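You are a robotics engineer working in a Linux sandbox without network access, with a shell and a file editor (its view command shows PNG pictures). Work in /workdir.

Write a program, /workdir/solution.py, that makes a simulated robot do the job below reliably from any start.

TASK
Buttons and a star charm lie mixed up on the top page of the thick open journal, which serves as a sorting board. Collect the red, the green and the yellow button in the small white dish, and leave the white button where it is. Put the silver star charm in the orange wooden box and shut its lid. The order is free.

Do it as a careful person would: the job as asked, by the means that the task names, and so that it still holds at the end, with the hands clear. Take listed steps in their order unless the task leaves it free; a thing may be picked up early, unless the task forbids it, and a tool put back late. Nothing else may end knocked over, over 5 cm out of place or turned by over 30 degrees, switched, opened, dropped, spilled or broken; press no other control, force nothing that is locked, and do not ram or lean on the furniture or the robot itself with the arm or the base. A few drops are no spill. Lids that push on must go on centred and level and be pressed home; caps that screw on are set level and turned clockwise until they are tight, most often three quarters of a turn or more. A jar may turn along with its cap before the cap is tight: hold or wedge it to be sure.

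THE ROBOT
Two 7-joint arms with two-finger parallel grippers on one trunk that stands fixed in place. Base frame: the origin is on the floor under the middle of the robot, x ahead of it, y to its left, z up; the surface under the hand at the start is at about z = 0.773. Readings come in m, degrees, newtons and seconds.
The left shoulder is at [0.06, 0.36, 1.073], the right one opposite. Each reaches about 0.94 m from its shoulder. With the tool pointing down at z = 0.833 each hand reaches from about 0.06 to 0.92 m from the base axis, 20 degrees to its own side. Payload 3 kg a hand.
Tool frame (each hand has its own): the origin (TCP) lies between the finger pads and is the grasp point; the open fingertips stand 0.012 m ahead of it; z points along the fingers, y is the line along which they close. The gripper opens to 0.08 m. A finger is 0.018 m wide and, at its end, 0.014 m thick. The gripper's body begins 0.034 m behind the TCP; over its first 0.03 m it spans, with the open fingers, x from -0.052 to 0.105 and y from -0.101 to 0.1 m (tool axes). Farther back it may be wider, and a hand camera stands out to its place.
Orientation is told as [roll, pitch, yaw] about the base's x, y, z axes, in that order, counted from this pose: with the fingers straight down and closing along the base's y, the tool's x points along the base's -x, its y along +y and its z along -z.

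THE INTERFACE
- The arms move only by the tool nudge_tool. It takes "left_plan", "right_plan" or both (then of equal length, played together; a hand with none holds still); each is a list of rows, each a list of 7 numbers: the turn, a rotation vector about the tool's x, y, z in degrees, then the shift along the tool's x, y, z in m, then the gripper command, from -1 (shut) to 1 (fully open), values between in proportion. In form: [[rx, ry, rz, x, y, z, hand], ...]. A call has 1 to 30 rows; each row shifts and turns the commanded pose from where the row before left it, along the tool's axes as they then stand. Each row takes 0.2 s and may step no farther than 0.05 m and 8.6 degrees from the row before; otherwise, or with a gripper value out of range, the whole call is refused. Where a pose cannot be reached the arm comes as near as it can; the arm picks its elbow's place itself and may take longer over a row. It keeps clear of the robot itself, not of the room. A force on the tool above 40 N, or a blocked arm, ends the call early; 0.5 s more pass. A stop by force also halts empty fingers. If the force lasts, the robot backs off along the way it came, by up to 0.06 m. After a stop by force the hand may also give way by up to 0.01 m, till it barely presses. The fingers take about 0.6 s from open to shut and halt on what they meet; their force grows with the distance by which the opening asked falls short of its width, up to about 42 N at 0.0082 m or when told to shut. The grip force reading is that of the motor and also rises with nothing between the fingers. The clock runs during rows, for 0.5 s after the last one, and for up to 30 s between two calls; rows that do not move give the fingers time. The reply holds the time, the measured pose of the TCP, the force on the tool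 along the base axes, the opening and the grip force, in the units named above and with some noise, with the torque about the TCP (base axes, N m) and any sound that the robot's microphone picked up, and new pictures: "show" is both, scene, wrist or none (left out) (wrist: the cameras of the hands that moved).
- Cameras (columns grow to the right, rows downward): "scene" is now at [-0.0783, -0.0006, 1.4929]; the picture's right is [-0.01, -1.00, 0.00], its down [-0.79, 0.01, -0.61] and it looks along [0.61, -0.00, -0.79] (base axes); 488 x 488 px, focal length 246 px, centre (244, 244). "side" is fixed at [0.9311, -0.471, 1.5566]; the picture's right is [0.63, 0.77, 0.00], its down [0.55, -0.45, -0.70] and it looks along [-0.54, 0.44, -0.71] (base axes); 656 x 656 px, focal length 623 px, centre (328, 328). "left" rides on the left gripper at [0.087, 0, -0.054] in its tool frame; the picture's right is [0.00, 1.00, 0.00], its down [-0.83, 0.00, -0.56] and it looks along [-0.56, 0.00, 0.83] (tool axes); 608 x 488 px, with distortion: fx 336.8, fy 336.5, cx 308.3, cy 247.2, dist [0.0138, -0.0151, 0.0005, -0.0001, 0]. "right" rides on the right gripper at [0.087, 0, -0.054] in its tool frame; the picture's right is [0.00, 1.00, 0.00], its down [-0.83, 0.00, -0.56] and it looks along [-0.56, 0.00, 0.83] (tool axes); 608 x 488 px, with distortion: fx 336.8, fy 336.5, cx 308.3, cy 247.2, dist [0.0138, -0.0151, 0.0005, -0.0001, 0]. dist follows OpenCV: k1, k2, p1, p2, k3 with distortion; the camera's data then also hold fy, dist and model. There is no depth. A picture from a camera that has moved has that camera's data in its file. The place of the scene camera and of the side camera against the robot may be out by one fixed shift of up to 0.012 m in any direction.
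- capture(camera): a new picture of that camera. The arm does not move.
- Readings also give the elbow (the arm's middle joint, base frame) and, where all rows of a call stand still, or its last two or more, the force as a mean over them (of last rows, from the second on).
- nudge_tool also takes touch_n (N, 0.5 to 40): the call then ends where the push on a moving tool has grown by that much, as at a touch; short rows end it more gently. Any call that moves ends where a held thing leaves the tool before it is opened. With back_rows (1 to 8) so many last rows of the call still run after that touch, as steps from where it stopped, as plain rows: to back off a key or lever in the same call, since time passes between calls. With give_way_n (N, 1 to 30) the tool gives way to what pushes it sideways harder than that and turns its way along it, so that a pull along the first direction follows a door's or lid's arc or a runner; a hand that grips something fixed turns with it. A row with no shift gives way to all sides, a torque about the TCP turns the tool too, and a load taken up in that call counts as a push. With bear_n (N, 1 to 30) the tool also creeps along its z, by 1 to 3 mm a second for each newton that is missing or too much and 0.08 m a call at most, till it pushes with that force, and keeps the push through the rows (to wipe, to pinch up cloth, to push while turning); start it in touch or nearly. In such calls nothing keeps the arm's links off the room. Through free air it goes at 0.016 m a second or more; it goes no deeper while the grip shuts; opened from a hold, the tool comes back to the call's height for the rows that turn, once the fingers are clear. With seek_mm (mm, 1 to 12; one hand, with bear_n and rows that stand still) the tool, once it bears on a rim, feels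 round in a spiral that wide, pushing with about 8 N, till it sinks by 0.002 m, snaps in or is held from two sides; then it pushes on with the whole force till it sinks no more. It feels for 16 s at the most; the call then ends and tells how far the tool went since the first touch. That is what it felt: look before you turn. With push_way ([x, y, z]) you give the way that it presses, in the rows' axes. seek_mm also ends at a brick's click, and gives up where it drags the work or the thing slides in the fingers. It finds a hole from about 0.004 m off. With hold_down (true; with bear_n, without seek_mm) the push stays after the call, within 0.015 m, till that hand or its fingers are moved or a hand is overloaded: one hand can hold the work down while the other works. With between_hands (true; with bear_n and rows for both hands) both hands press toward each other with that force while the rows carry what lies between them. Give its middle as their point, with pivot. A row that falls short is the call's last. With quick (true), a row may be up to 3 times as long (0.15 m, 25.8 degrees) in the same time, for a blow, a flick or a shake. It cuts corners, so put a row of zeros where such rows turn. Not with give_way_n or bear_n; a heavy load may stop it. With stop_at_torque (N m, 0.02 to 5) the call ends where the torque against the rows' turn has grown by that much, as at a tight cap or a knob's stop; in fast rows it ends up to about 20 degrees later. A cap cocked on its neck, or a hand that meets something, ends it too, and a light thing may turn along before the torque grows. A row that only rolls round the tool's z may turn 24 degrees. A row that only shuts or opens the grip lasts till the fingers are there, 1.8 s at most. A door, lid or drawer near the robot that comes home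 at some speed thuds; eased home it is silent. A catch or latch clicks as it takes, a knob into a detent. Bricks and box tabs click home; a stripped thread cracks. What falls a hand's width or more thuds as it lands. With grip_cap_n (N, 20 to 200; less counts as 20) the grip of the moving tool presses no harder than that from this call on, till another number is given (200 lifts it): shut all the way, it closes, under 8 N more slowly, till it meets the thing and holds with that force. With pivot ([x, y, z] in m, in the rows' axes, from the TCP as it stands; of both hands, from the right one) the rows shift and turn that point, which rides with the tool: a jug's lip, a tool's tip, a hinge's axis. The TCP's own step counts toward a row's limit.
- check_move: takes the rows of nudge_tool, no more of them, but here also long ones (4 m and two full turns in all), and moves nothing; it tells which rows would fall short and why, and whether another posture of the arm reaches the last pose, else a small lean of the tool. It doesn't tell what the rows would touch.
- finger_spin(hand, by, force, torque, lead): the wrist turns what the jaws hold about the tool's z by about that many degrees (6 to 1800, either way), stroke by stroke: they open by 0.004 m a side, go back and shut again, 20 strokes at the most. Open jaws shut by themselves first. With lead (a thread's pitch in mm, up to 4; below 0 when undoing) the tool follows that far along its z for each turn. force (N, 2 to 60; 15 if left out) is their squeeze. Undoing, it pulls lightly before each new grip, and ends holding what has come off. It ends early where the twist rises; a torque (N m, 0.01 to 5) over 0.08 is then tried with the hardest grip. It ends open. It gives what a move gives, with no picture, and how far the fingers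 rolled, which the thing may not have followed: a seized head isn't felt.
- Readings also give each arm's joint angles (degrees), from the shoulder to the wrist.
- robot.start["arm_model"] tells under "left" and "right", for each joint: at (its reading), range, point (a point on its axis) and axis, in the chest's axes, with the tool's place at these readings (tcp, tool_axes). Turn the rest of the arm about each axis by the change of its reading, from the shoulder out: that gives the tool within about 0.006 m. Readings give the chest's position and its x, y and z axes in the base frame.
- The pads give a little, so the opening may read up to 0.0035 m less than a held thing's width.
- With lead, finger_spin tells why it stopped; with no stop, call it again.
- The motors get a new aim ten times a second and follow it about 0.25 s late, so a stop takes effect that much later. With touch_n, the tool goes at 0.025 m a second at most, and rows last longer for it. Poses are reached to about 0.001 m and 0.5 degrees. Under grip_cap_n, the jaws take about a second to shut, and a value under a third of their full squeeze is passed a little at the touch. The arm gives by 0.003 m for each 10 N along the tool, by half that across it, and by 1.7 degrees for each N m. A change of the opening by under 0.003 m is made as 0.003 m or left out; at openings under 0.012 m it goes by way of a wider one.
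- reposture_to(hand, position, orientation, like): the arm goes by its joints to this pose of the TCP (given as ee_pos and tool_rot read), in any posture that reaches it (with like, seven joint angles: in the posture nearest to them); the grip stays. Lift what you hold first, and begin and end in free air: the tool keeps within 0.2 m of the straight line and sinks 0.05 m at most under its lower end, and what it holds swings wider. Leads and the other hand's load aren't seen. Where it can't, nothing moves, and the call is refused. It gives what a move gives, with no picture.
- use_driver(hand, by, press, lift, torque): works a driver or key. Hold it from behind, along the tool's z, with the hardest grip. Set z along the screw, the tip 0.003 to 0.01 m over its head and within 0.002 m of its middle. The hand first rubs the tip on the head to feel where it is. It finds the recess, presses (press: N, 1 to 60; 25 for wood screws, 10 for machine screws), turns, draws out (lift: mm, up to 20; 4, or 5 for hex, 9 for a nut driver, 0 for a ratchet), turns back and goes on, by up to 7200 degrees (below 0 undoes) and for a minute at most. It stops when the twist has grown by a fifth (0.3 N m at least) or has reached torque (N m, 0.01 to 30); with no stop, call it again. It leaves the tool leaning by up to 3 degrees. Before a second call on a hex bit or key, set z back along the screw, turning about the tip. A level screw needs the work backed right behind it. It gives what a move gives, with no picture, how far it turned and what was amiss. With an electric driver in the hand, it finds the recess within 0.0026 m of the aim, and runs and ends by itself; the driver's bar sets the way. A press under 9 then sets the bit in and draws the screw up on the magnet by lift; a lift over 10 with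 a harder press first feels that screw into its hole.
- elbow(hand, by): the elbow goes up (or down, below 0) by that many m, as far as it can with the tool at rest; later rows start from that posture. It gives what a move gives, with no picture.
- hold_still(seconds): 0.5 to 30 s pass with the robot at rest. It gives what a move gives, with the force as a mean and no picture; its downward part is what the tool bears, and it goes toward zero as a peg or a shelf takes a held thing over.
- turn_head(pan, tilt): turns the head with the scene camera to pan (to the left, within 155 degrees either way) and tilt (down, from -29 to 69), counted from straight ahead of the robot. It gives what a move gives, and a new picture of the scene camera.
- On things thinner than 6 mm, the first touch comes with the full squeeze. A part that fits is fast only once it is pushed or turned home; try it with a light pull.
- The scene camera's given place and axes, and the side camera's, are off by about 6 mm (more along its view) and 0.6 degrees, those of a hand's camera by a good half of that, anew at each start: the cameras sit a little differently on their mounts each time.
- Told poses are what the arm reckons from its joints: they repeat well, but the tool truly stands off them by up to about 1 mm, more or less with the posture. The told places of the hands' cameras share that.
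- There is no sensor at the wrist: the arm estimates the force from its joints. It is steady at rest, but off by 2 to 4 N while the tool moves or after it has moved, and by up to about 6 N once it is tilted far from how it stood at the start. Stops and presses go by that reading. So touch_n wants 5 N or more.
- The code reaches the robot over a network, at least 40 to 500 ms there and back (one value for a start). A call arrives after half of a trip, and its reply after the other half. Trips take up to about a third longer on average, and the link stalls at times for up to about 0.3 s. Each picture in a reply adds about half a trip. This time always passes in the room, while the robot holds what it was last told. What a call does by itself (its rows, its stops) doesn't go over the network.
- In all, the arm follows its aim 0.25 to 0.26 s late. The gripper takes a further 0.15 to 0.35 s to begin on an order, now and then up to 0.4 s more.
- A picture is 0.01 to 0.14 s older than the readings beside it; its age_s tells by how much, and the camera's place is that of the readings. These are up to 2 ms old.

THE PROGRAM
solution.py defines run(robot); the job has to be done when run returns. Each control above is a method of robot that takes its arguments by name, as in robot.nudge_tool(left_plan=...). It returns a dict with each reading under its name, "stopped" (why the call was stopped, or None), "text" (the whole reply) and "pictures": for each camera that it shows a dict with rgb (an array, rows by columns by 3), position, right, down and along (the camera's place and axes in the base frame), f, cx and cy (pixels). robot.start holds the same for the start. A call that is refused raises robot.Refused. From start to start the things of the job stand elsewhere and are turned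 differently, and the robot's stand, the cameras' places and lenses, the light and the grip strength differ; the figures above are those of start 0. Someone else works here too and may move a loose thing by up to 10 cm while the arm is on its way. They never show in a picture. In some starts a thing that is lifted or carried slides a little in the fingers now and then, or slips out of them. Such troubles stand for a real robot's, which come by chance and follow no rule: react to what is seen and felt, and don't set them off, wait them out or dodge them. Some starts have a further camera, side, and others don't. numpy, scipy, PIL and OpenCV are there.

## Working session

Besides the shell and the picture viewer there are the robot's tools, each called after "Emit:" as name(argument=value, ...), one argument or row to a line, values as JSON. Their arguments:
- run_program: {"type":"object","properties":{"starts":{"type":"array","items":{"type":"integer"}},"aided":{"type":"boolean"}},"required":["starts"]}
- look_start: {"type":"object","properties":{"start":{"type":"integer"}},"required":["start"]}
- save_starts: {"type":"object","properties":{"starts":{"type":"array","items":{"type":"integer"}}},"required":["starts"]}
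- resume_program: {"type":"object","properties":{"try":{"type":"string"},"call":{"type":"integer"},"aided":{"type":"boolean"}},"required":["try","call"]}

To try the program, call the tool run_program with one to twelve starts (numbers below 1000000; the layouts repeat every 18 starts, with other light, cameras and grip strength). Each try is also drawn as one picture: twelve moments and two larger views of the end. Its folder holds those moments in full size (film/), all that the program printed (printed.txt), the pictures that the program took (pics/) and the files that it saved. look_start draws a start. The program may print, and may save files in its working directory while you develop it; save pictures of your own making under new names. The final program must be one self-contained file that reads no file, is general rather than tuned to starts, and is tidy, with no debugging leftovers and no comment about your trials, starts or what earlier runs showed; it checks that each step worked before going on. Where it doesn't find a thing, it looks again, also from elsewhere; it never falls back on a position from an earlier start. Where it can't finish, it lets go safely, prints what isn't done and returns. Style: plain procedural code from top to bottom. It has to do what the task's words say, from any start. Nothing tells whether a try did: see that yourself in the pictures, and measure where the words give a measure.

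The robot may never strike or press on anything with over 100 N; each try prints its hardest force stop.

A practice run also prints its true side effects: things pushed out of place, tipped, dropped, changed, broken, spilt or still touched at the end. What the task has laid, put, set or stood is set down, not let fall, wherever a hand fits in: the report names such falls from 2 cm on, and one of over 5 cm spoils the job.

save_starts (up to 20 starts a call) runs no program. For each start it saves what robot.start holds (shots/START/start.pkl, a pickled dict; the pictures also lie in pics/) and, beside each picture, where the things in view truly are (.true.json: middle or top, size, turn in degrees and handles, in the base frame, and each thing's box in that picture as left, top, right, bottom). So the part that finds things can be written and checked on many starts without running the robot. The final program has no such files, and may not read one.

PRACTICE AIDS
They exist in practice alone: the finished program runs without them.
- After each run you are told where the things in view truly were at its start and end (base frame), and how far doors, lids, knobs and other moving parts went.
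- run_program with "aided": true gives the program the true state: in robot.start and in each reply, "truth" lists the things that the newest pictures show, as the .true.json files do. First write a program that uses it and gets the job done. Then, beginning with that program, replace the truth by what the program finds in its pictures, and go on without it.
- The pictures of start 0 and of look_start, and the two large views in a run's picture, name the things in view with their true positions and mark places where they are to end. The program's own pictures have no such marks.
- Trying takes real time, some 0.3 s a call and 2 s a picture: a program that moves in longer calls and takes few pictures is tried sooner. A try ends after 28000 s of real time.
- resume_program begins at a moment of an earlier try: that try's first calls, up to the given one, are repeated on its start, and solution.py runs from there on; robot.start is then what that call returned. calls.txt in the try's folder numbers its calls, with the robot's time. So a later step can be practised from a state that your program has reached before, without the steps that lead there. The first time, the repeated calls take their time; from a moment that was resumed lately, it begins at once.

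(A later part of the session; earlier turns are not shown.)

View /workdir/pics/m.png

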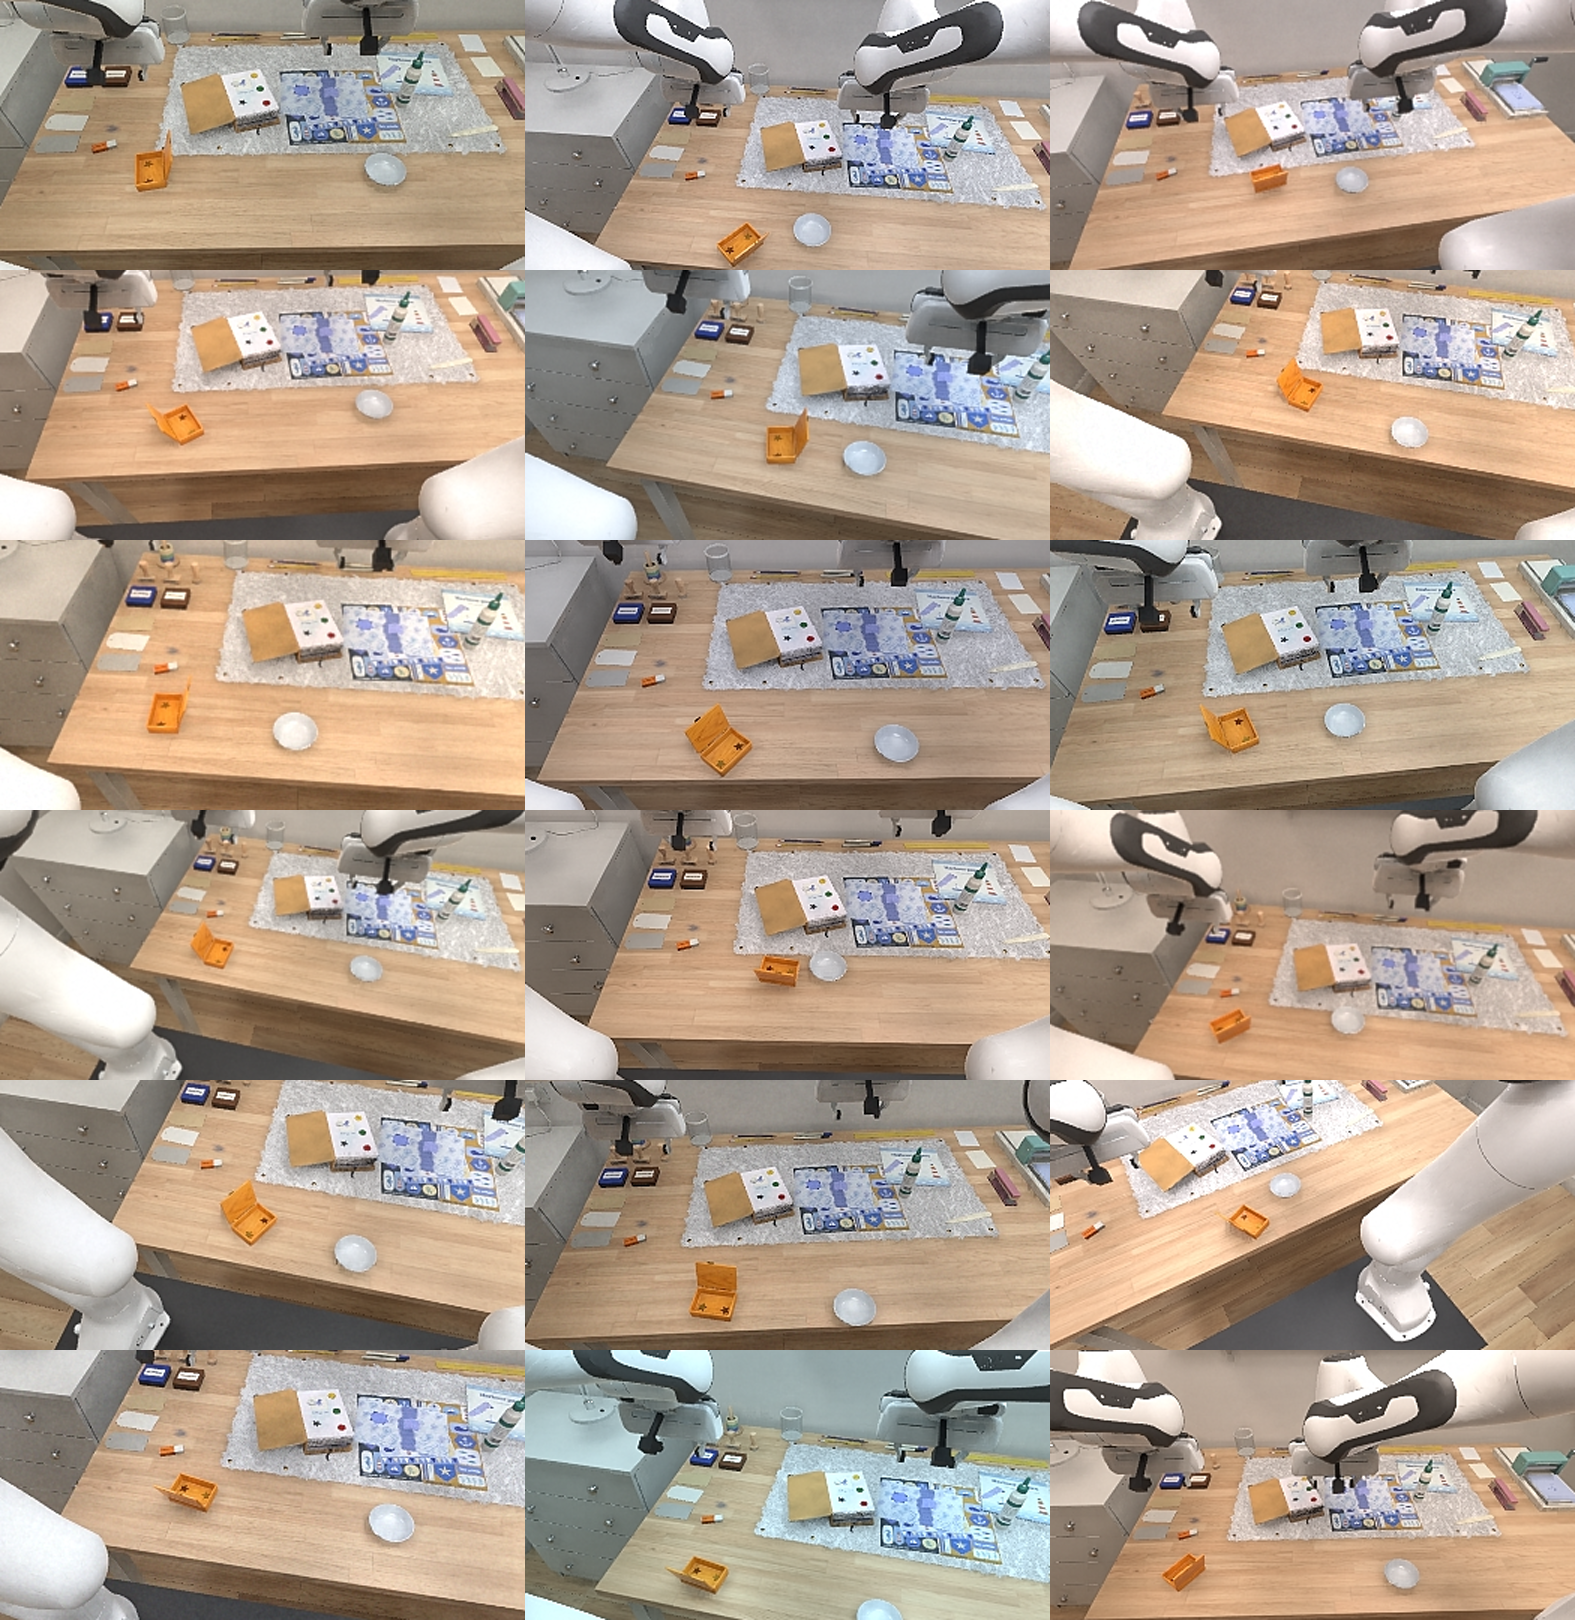

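```bash
cd /workdir; cat > summ.py <<'E'
import json,pickle,glob,sys
import numpy as np
for s in map(int,sys.argv[1:]):
    d=pickle.load(open(f'shots/{s}/start.pkl','rb'))
    T={}
    for f in glob.glob(f'shots/{s}/pics/*.true.json'):
        for t in json.load(open(f))['things']:
            T[(t['name'],tuple(t['centre']))]=t
    print('==',s,len(d['pictures']),'L',np.round(d['left_ee_pos'],2),'R',np.round(d['right_ee_pos'],2),d['chest position'][2],d['head pan, tilt'],d['pictures']['scene']['f'],d['pictures']['left']['f'])
    o=''
    for (n,c),t in sorted(T.items()):
        if n=='button': o+=f' b{c}'
        elif n=='star charm' and c[2]>0.8: o+=f' s{c}{t.get("yaw")}'
        elif n=='trinket dish': o+=f' dish{c}'
        elif n=='wooden trinket box': o+=f' box{c}{t.get("yaw")}'
        elif n=='trinket box lid': o+=f' lid{t.get("now")}'
    print(o)
E
python3 summ.py $(seq 0 17)
```

```text
== 0 4 L [0.54 0.28 1.01] R [ 0.55 -0.18  1.07] 1.0732 [-0.4, 52.3] 245.7 336.8
 b(0.667, -0.024, 0.824) b(0.724, -0.008, 0.824) b(0.782, 0.008, 0.824) s(0.67, 0.038, 0.824)-90.0 lid110.0 dish(0.473, -0.308, 0.773) box(0.483, 0.262, 0.774)-169.0
== 1 4 L [0.55 0.27 1.  ] R [ 0.54 -0.16  1.01] 1.0729 [4.2, 48.6] 200.8 336.8
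 b(0.617, -0.074, 0.824) b(0.674, -0.058, 0.824) b(0.732, -0.042, 0.824) s(0.62, -0.012, 0.824)-90.0 lid110.0 dish(0.349, -0.025, 0.773) box(0.294, 0.159, 0.774)138.0
== 2 4 L [0.55 0.17 1.  ] R [ 0.47 -0.28  1.04] 1.073 [-8.8, 50.0] 194.9 336.8
 b(0.667, -0.074, 0.824) b(0.724, -0.058, 0.824) b(0.747, 0.01, 0.824) b(0.782, -0.042, 0.824) s(0.67, -0.012, 0.824)-90.0 lid110.0 dish(0.445, -0.223, 0.773) box(0.498, 0.031, 0.774)101.0
== 3 4 L [0.53 0.28 1.02] R [ 0.56 -0.23  1.08] 1.0731 [-2.9, 58.0] 216.8 336.8
 b(0.667, -0.074, 0.824) b(0.724, -0.058, 0.824) b(0.782, -0.042, 0.824) s(0.67, -0.012, 0.824)-90.0 lid110.0 dish(0.454, -0.349, 0.773) box(0.416, 0.17, 0.774)30.0
== 4 4 L [0.54 0.32 1.08] R [ 0.48 -0.17  1.07] 1.0729 [12.5, 50.4] 242.9 336.8
 b(0.717, -0.074, 0.824) b(0.774, -0.058, 0.824) b(0.832, -0.042, 0.824) s(0.72, -0.012, 0.824)-90.0 lid110.0 dish(0.467, -0.061, 0.773) box(0.471, 0.144, 0.774)-167.0
== 5 4 L [0.53 0.31 1.07] R [ 0.63 -0.16  1.1 ] 1.073 [11.9, 59.5] 199.6 336.8
 b(0.717, -0.074, 0.824) b(0.774, -0.058, 0.824) b(0.832, -0.042, 0.824) s(0.72, -0.012, 0.824)-90.0 lid110.0 dish(0.399, -0.16, 0.773) box(0.478, 0.148, 0.774)-15.0
== 6 4 L [0.6  0.32 1.09] R [ 0.57 -0.14  1.09] 1.073 [3.9, 53.8] 252.2 336.8
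 b(0.667, -0.124, 0.824) b(0.724, -0.108, 0.824) b(0.747, -0.04, 0.824) b(0.782, -0.092, 0.824) s(0.67, -0.062, 0.824)-90.0 lid110.0 dish(0.39, -0.039, 0.773) box(0.422, 0.264, 0.774)-178.0
== 7 4 L [0.62 0.29 1.09] R [ 0.59 -0.21  1.05] 1.0729 [0.2, 52.9] 240.8 336.8
 b(0.667, -0.074, 0.824) b(0.724, -0.058, 0.824) b(0.782, -0.042, 0.824) s(0.67, -0.012, 0.824)-90.0 lid110.0 dish(0.358, -0.259, 0.773) box(0.344, 0.13, 0.774)-40.0
== 8 4 L [0.47 0.2  1.05] R [ 0.51 -0.16  1.06] 1.0731 [-6.3, 55.3] 228.3 336.8
 b(0.617, -0.074, 0.824) b(0.674, -0.058, 0.824) b(0.732, -0.042, 0.824) s(0.62, -0.012, 0.824)-90.0 lid110.0 dish(0.367, -0.142, 0.773) box(0.37, 0.118, 0.774)20.0
== 9 4 L [0.56 0.28 1.1 ] R [ 0.54 -0.14  1.03] 1.073 [12.4, 57.5] 182.1 336.8
 b(0.717, -0.074, 0.824) b(0.774, -0.058, 0.824) b(0.832, -0.042, 0.824) s(0.72, -0.012, 0.824)-90.0 lid110.0 dish(0.475, -0.198, 0.773) box(0.438, 0.276, 0.774)-5.0
== 10 4 L [0.64 0.25 1.01] R [ 0.59 -0.27  1.08] 1.0731 [0.5, 56.3] 217.0 336.8
 b(0.617, -0.124, 0.824) b(0.674, -0.108, 0.824) b(0.732, -0.092, 0.824) s(0.62, -0.062, 0.824)-90.0 lid110.0 dish(0.439, -0.098, 0.773) box(0.425, 0.032, 0.774)81.0
== 11 4 L [0.52 0.39 1.02] R [ 0.6  -0.16  1.09] 1.073 [7.1, 46.8] 193.2 336.8
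 b(0.617, -0.074, 0.824) b(0.674, -0.058, 0.824) b(0.732, -0.042, 0.824) s(0.62, -0.012, 0.824)-90.0 lid110.0 dish(0.45, -0.041, 0.773) box(0.39, 0.306, 0.774)131.0
== 12 4 L [0.59 0.26 1.08] R [ 0.46 -0.24  1.1 ] 1.0729 [12.3, 61.5] 217.2 336.8
 b(0.617, -0.124, 0.824) b(0.674, -0.108, 0.824) b(0.732, -0.092, 0.824) s(0.62, -0.062, 0.824)-90.0 lid110.0 dish(0.306, -0.127, 0.773) box(0.341, 0.131, 0.774)-31.0
== 13 4 L [0.6  0.28 1.04] R [ 0.65 -0.2   1.09] 1.0731 [-2.6, 51.6] 223.8 336.8
 b(0.667, -0.024, 0.824) b(0.724, -0.008, 0.824) b(0.782, 0.008, 0.824) s(0.67, 0.038, 0.824)-90.0 lid110.0 dish(0.318, -0.186, 0.773) box(0.346, 0.152, 0.774)-101.0
== 14 4 L [0.51 0.12 1.02] R [ 0.52 -0.35  1.09] 1.0729 [-29.1, 60.8] 186.9 336.8
 b(0.717, -0.124, 0.824) b(0.774, -0.108, 0.824) b(0.832, -0.092, 0.824) s(0.72, -0.062, 0.824)-90.0 lid110.0 dish(0.485, -0.272, 0.773) box(0.416, -0.116, 0.774)27.0
== 15 4 L [0.56 0.32 1.01] R [ 0.63 -0.11  1.06] 1.0728 [9.0, 57.9] 242.3 336.8
 b(0.617, -0.074, 0.824) b(0.674, -0.058, 0.824) b(0.697, 0.01, 0.824) b(0.732, -0.042, 0.824) s(0.62, -0.012, 0.824)-90.0 lid110.0 dish(0.381, -0.204, 0.773) box(0.393, 0.257, 0.774)79.0
== 16 4 L [0.51 0.38 1.08] R [ 0.54 -0.11  1.11] 1.073 [12.8, 44.9] 242.2 336.8
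 b(0.717, -0.024, 0.824) b(0.774, -0.008, 0.824) b(0.832, 0.008, 0.824) s(0.72, 0.038, 0.824)-90.0 lid110.0 dish(0.386, -0.088, 0.773) box(0.422, 0.343, 0.774)81.0
== 17 4 L [0.47 0.33 1.06] R [ 0.48 -0.07  1.04] 1.0731 [-1.5, 46.5] 192.4 336.8
 b(0.667, -0.024, 0.824) b(0.724, -0.008, 0.824) b(0.782, 0.008, 0.824) s(0.67, 0.038, 0.824)-90.0 lid110.0 dish(0.388, -0.27, 0.773) box(0.415, 0.366, 0.774)143.0
```

```bash
cd /workdir; python3 - <<'E'
import cv2,numpy as np
a=cv2.imread('shots/0/pics/000_right.png')[160:360,400:608]
b=cv2.imread('shots/0/pics/000_left.png')[0:200,112:350]
c=cv2.imread('shots/0/pics/000_side.png')[340:540,410:620]
d=cv2.imread('shots/0/pics/000_side.png')[200:400,390:626]
r=lambda i:cv2.resize(i,None,fx=3,fy=3,interpolation=cv2.INTER_CUBIC)
cv2.imwrite('pics/m.png',np.vstack([r(np.hstack([a,b])),r(np.hstack([c,d]))]))
E
```

```text
(no output)
```

View /workdir/pics/m.png

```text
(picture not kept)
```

```bash
cd /workdir; python3 - <<'E'
import cv2,numpy as np
r=lambda i,k:cv2.resize(i,None,fx=k,fy=k,interpolation=cv2.INTER_CUBIC)
a=r(cv2.imread('shots/0/pics/000_side.png')[60:260,460:656],3)
b=r(cv2.imread('shots/0/pics/000_side.png')[180:380,200:404],3)
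c=r(cv2.imread('shots/3/pics/000_left.png')[320:488,4:604],2)
d=r(cv2.imread('shots/7/pics/000_right.png')[320:488,4:604],2)
cv2.imwrite('pics/m.png',np.vstack([np.hstack([a,b]),c,d]))
E
```

```text
(no output)
```

View /workdir/pics/m.png

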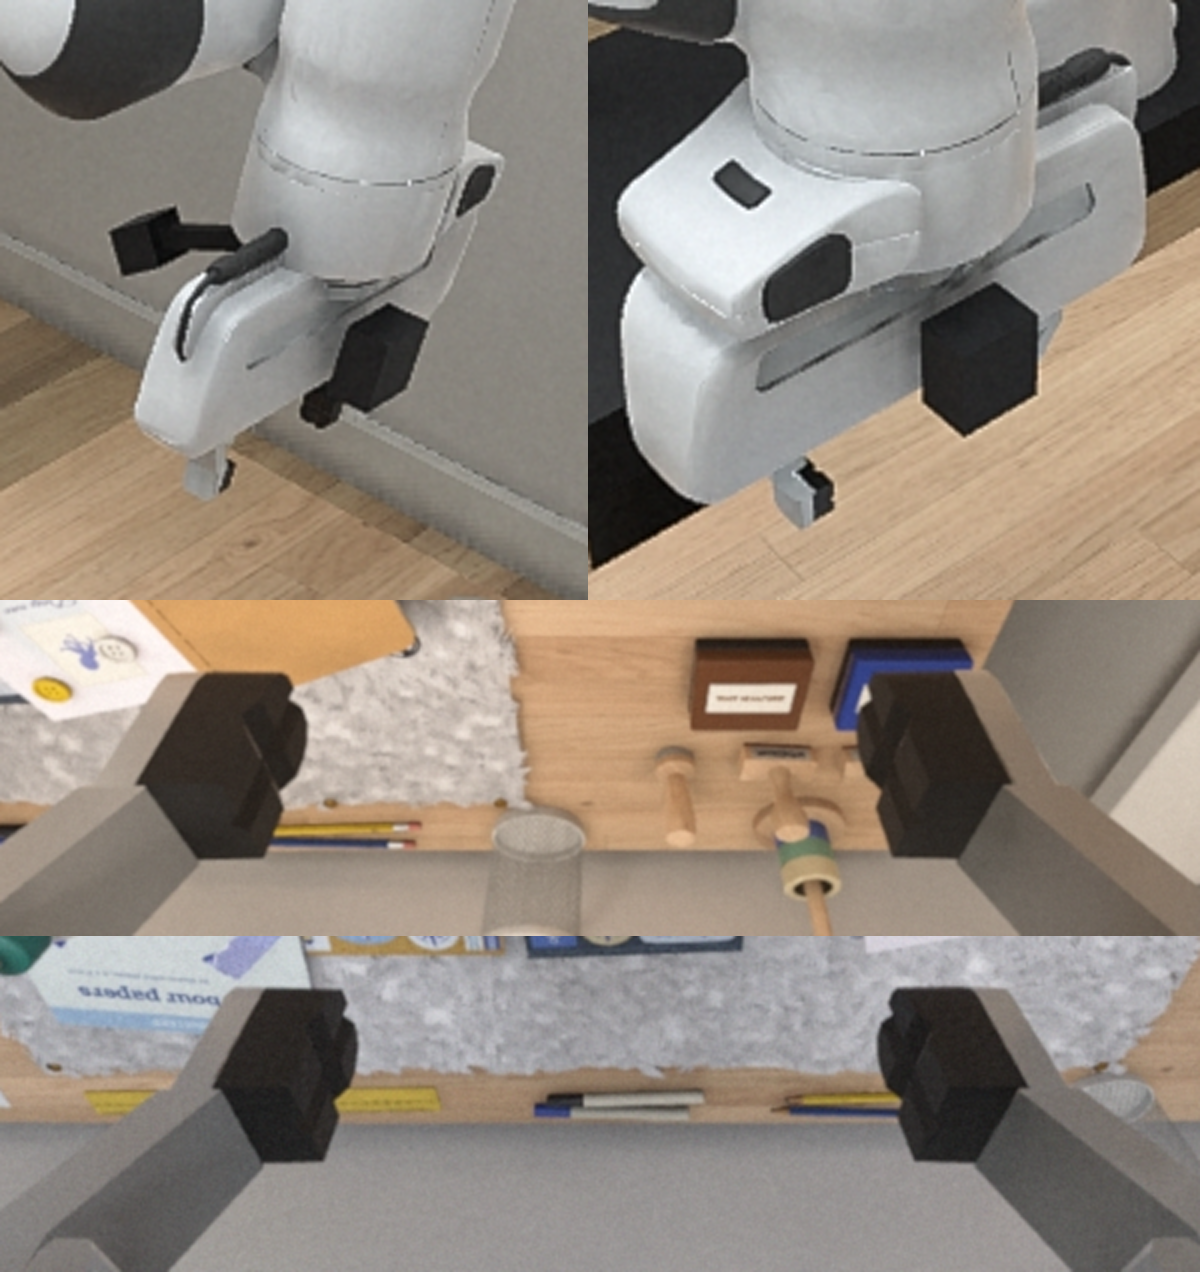

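```bash
mkdir -p /workdir/dev; cd /workdir; cat > dev/explib.py <<'E'
import math, pickle
import numpy as np
from scipy.spatial.transform import Rotation as Rot
R0=np.diag([-1.,1.,-1.])
S={}
LOG=[]
def ori(yaw,lean=(0,0)):
    # lean: horizontal vector (deg) towards which the fingers point
    l=np.array([-lean[1]*-1,-lean[0],0.])
    return Rot.from_rotvec(l,degrees=True).as_matrix()@Rot.from_euler('z',yaw,degrees=True).as_matrix()@R0
def pose(h):
    r=S['r']
    return np.array(r[h+'_ee_pos']),Rot.from_euler('xyz',r[h+'_tool_rot'],degrees=True).as_matrix()@R0
def note(r,tag,h):
    S['r']=r
    print(tag,'t',r['t'],'p',r[h+'_ee_pos'],'rot',r[h+'_tool_rot'],'F',r[h+'_wrist_force'],'w',r[h+'_gripper_width'],r[h+'_gripper_force'],'stop',r['stopped'])
    extra=[l for l in r['text'].split('\n') if not l.startswith(('left_','right_','t:','chest','head'))]
    if extra: print('   ',extra)
    if r.get('pictures'):
        LOG.append((tag,{k:v for k,v in r.items()}))
def rows(p,R,way,w):
    out=[]
    for p1,R1 in way:
        out.append(list(Rot.from_matrix(R.T@R1).as_rotvec(degrees=True))+list(R.T@(p1-p))+[w/0.04-1])
        p,R=p1,R1
    return [[float(x) for x in r] for r in out]
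def go(robot,h,p1,yaw=None,lean=None,w=None,step=0.04,tag='go',pad=0,**kw):
    p,R=pose(h); st=S[h]
    yaw=st['yaw'] if yaw is None else yaw; lean=st['lean'] if lean is None else np.array(lean,float)
    w=st['w'] if w is None else w
    p1=np.array(p1,float)
    n=max(1,math.ceil(np.linalg.norm(p1-p)/step),math.ceil((abs(yaw-st['yaw'])+np.linalg.norm(lean-st['lean']))/7))
    way=[(p+(p1-p)*k/n,ori(st['yaw']+(yaw-st['yaw'])*k/n,st['lean']+(lean-st['lean'])*k/n)) for k in range(1,n+1)]
    way+=[way[-1]]*pad
    rr=rows(p,R,way,w)
    while len(rr)>30:
        robot.nudge_tool(**{h+'_plan':rr[:30]}); rr=rr[30:]
    r=robot.nudge_tool(**{h+'_plan':rr},**kw)
    st.update(yaw=yaw,lean=lean,w=w)
    print('  aim',np.round(p1,4),yaw,lean)
    note(r,tag,h); return r
def grip(robot,h,w,tag='grip',**kw):
    S[h]['w']=w
    r=robot.nudge_tool(**{h+'_plan':[[0,0,0,0,0,0,w/0.04-1]]},**kw); note(r,tag,h); return r
def init(robot):
    S['r']=robot.start
    for h in('left','right'): S[h]=dict(yaw=robot.start[h+'_tool_rot'][2],lean=np.zeros(2),w=robot.start[h+'_gripper_width'])
def T(r,name): return [t for t in r['truth'] if t['name']==name]
def dump(): pickle.dump(LOG,open('log.pkl','wb'))
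E
cat > dev/e1.py <<'E'
def run(robot):
    init(robot)
    print(type(robot.start['truth']), [a for a in dir(robot) if not a.startswith('_')])
    h='right'
    go(robot,h,[0.50,-0.15,1.10],0,(-15,0),tag='survey',show='wrist')
    b=np.array([0.667,-0.024,0.822])
    go(robot,h,b+[0,0,0.12],0,(0,0),tag='high',show='wrist')
    go(robot,h,b+[0,0,0.04],w=0.04,tag='hover',show='wrist')
    go(robot,h,b+[0,0,0.02],tag='low',show='wrist')
    go(robot,h,b+[0,0,0.006],step=0.002,tag='touch',touch_n=5)
    note(robot.hold_still(seconds=0.5),'still',h)
    p,_=pose(h)
    go(robot,h,[b[0],b[1],0.822+0.0125],tag='up',show='wrist')
    grip(robot,h,0.0,show='wrist')
    go(robot,h,b+[0,0,0.06],step=0.02,tag='lift',show='wrist')
    d=np.array([0.473,-0.308,0.76])
    go(robot,h,d+[0,0,0.12],tag='overdish',show='wrist')
    go(robot,h,d+[0,0,0.035],tag='indish')
    go(robot,h,d+[0,0,0.01],step=0.002,tag='touch',touch_n=5)
    p,_=pose(h)
    go(robot,h,p+[0,0,0.002],tag='up')
    grip(robot,h,0.03,show='wrist')
    go(robot,h,d+[0,0,0.1],tag='overdish',show='wrist')
    go(robot,h,[0.45,-0.35,1.0],tag='away')
    h='left'
    s=np.array([0.67,0.038,0.822])
    go(robot,h,s+[0,0,0.12],0,(0,0),tag='high',show='wrist')
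    go(robot,h,s+[0,0,0.04],w=0.04,tag='hover',show='wrist')
    go(robot,h,s+[0,0,0.02],tag='low')
    go(robot,h,s+[0,0,0.006],step=0.002,tag='touch',touch_n=5)
    go(robot,h,s+[0,0,0.0125],tag='up',show='wrist')
    grip(robot,h,0.0,show='wrist')
    go(robot,h,s+[0,0,0.10],step=0.02,tag='lift',show='wrist')
    c=np.array([0.483,0.262,0.76]); a=math.radians(-169+90); back=np.array([math.cos(a),math.sin(a),0])
    go(robot,h,c+[0,0,0.2],-79,tag='overbox',show='wrist')
    go(robot,h,c-0.014*back+[0,0,0.12],tag='overbox2',show='wrist')
    go(robot,h,c-0.014*back+[0,0,0.022],step=0.01,tag='inbox',touch_n=6,show='both')
    grip(robot,h,0.03,show='wrist')
    go(robot,h,c-0.014*back+[0,0,0.13],tag='overbox3',show='wrist')
    hinge=c+0.035*back+[0,0,0.028]
    def arc(deg,r=0.058,off=0.005):
        t=math.radians(deg)
        return hinge+r*(-back*math.cos(t)+np.array([0,0,math.sin(t)]))+off*(back*math.sin(t)+np.array([0,0,math.cos(t)]))+0.009*back+[0,0,0.012]
    go(robot,h,arc(122)+[0,0,0.05],w=0,tag='behind')
    go(robot,h,arc(122),tag='behind')
    for deg in (110,100,90,80,70,55,40,25,10):
        r=go(robot,h,arc(deg),step=0.005,tag=f'arc{deg}',show='scene')
        print([(t['name'],t['centre'],t.get('now'),t.get('yaw')) for t in r['truth'] if 'trinket box' in t['name']])
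    go(robot,h,arc(-3),step=0.002,touch_n=6,tag='press',show='both')
    go(robot,h,c+[0,0,0.15],tag='end',show='both')
    dump()
E
cat dev/explib.py dev/e1.py > solution.py
```

```text
(no output)
```

Emit:
run_program(
  starts=[0],
  aided=true,
)

```text
start 0: the program ran to its end; ended at 60 s after 41 calls; force stops 0; side effects: none; picture: runs/002_start0/film.png
truly, at the start (base frame, m): star charm middle [0.67, 0.038, 0.824], turned -90.0 degrees; wooden trinket box middle [0.483, 0.262, 0.774], turned -169.0 degrees; trinket box lid middle [0.492, 0.213, 0.821], turned to 110.0 degrees (shut 0.0, open 110.0); button middle [0.667, -0.024, 0.824], turned -90.0 degrees; trinket dish middle [0.473, -0.308, 0.773], turned 82.0 degrees; button middle [0.724, -0.008, 0.824], turned -90.0 degrees; button middle [0.782, 0.008, 0.824], turned -90.0 degrees; star charm middle [0.509, 0.275, 0.765], turned -160.0 degrees; star charm middle [0.452, 0.263, 0.765], turned -120.0 degrees; eraser middle [0.57, 0.4, 0.766], turned -70.0 degrees; journal cover middle [0.686, 0.14, 0.81], turned to 190.0 degrees (shut 0.0, open 190.0); sailing boat chipboard shape middle [0.598, -0.167, 0.775], turned -90.0 degrees; kelp chipboard shape middle [0.6, -0.21, 0.775], turned -90.0 degrees; lighthouse chipboard shape middle [0.612, -0.13, 0.775], turned -90.0 degrees; glue cap middle [0.712, -0.41, 0.935], turned 162.0 degrees; seahorse chipboard shape middle [0.61, -0.101, 0.775], turned -90.0 degrees
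truly, at the end (base frame, m): star charm middle [0.479, 0.277, 0.765], turned -169.0 degrees; wooden trinket box middle [0.483, 0.262, 0.774], turned -169.0 degrees; trinket box lid middle [0.483, 0.262, 0.791], turned to -0.0 degrees (shut 0.0, open 110.0); button middle [0.472, -0.308, 0.766], turned -90.0 degrees; trinket dish middle [0.473, -0.308, 0.773], turned 82.0 degrees; button middle [0.725, -0.009, 0.824], turned -90.0 degrees; button middle [0.782, 0.007, 0.824], turned -90.0 degrees; eraser middle [0.57, 0.4, 0.766], turned -70.0 degrees; journal cover middle [0.686, 0.14, 0.81], turned to 190.0 degrees (shut 0.0, open 190.0); kelp sticker middle [0.593, -0.354, 0.774], its own corners [[0.579, -0.325, 0.774], [0.579, -0.382, 0.774], [0.607, -0.382, 0.774], [0.607, -0.325, 0.774]], 100% lying open; glue cap middle [0.712, -0.41, 0.935], turned 162.0 degrees; fair winds sticker middle [0.626, -0.354, 0.774], its own corners [[0.614, -0.325, 0.774], [0.614, -0.382, 0.774], [0.638, -0.382, 0.774], [0.638, -0.325, 0.774]], 100% lying open; starfish sticker middle [0.621, -0.292, 0.774], its own corners [[0.601, -0.266, 0.774], [0.601, -0.318, 0.774], [0.651, -0.318, 0.774], [0.651, -0.266, 0.774]], 100% lying open; kelp chipboard shape middle [0.6, -0.21, 0.775], turned -90.0 degrees; glue bottle middle [0.712, -0.41, 0.858], turned 162.0 degrees; herring sticker middle [0.67, -0.355, 0.774], its own corners [[0.646, -0.327, 0.774], [0.646, -0.382, 0.774], [0.694, -0.382, 0.774], [0.694, -0.327, 0.774]], 100% lying open
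truly, parts that move: trinket box lid turns from 0 (shut) to 110 (open) degrees: 110 at the start, -0 to 110 on the way, -0 at the end; journal cover turns from 0 (shut) to 190 (open) degrees: 190 at the start, 190 to 190 on the way, 190 at the end; first journal insert turns from 0 (shut) to 180 (open) degrees: -0 at the start, -0 to -0 on the way, -0 at the end; second journal insert turns from 0 (shut) to 175 (open) degrees: -0 at the start, -0 to -0 on the way, -0 at the end; third journal insert turns from 0 (shut) to 160 (open) degrees: -0 at the start, -0 to -0 on the way, -0 at the end
 -169.0), ('trinket box lid', [0.489, 0.231, 0.824], 80.1, None)]
  aim [0.4885 0.2337 0.8562] -79 [0. 0.]
arc70 t 51.4 p [0.4884, 0.2337, 0.8566] rot [-0.1, -0.1, -79.4] F [0.7, -0.2, 1.5] w 0.0 32.7 stop None
    ["left joints allow a turn about the tool's z of: [190.0, -180.0]"]
[('wooden trinket box', [0.483, 0.262, 0.774], None, -169.0), ('trinket box lid', [0.488, 0.237, 0.823], 69.5, None)]
  aim [0.4858 0.2474 0.8504] -79 [0. 0.]
arc55 t 52.8 p [0.4852, 0.2476, 0.8496] rot [-0.1, 0.0, -78.9] F [2.0, 0.7, 1.9] w 0.0 32.6 stop None
    ["left joints allow a turn about the tool's z of: [190.0, -180.0]", 'heard: thud']
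[('wooden trinket box', [0.483, 0.262, 0.774], None, -169.0), ('trinket box lid', [0.483, 0.262, 0.791], -0.0, None)]
  aim [0.4835 0.2593 0.8411] -79 [0. 0.]
arc40 t 54.0 p [0.4843, 0.2587, 0.8413] rot [-0.1, 0.0, -78.9] F [-0.5, -0.7, 2.2] w 0.0 32.5 stop None
    ["left joints allow a turn about the tool's z of: [190.0, -190.0]"]
[('wooden trinket box', [0.483, 0.262, 0.774], None, -169.0), ('trinket box lid', [0.483, 0.262, 0.791], -0.0, None)]
  aim [0.4818 0.2683 0.829 ] -79 [0. 0.]
arc25 t 55.4 p [0.4809, 0.269, 0.8286] rot [0.3, -0.1, -78.9] F [-0.3, -0.5, 3.0] w 0.0 32.3 stop None
    ["left joints allow a turn about the tool's z of: [190.0, -230.0]"]
[('wooden trinket box', [0.483, 0.262, 0.774], None, -169.0), ('trinket box lid', [0.483, 0.262, 0.791], -0.0, None)]
  aim [0.4807 0.274  0.815 ] -79 [0. 0.]
arc10 t 56.6 p [0.4814, 0.2737, 0.8156] rot [-0.2, 0.0, -78.9] F [-0.5, -0.6, 2.3] w 0.0 32.0 stop None
    ["left joints allow a turn about the tool's z of: [190.0, -230.0]"]
[('wooden trinket box', [0.483, 0.262, 0.774], None, -169.0), ('trinket box lid', [0.483, 0.262, 0.791], -0.0, None)]
  aim [0.4803 0.2759 0.802 ] -79 [0. 0.]
press t 58.6 p [0.4808, 0.2755, 0.8061] rot [-0.1, 0.0, -79.4] F [0.4, 0.5, 2.2] w 0.0 32.4 stop stopped in row 7 (left hand): the force on the tool changed by as much as was asked; the commanded pose now lies on the row's line, as far along as the tool got
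    ["left joints allow a turn about the tool's z of: [190.0, -230.0]", "stopped in row 7 (left hand): the force on the tool changed by as much as was asked; the commanded pose now lies on the row's line, as far along as the tool got"]
  aim [0.483 0.262 0.91 ] -79 [0. 0.]
end t 59.9 p [0.4826, 0.2615, 0.9103] rot [0.4, -0.2, -78.9] F [-1.3, 0.7, -0.5] w 0.0 32.0 stop None
    ["left joints allow a turn about the tool's z of: [140.0, -180.0]"]
```

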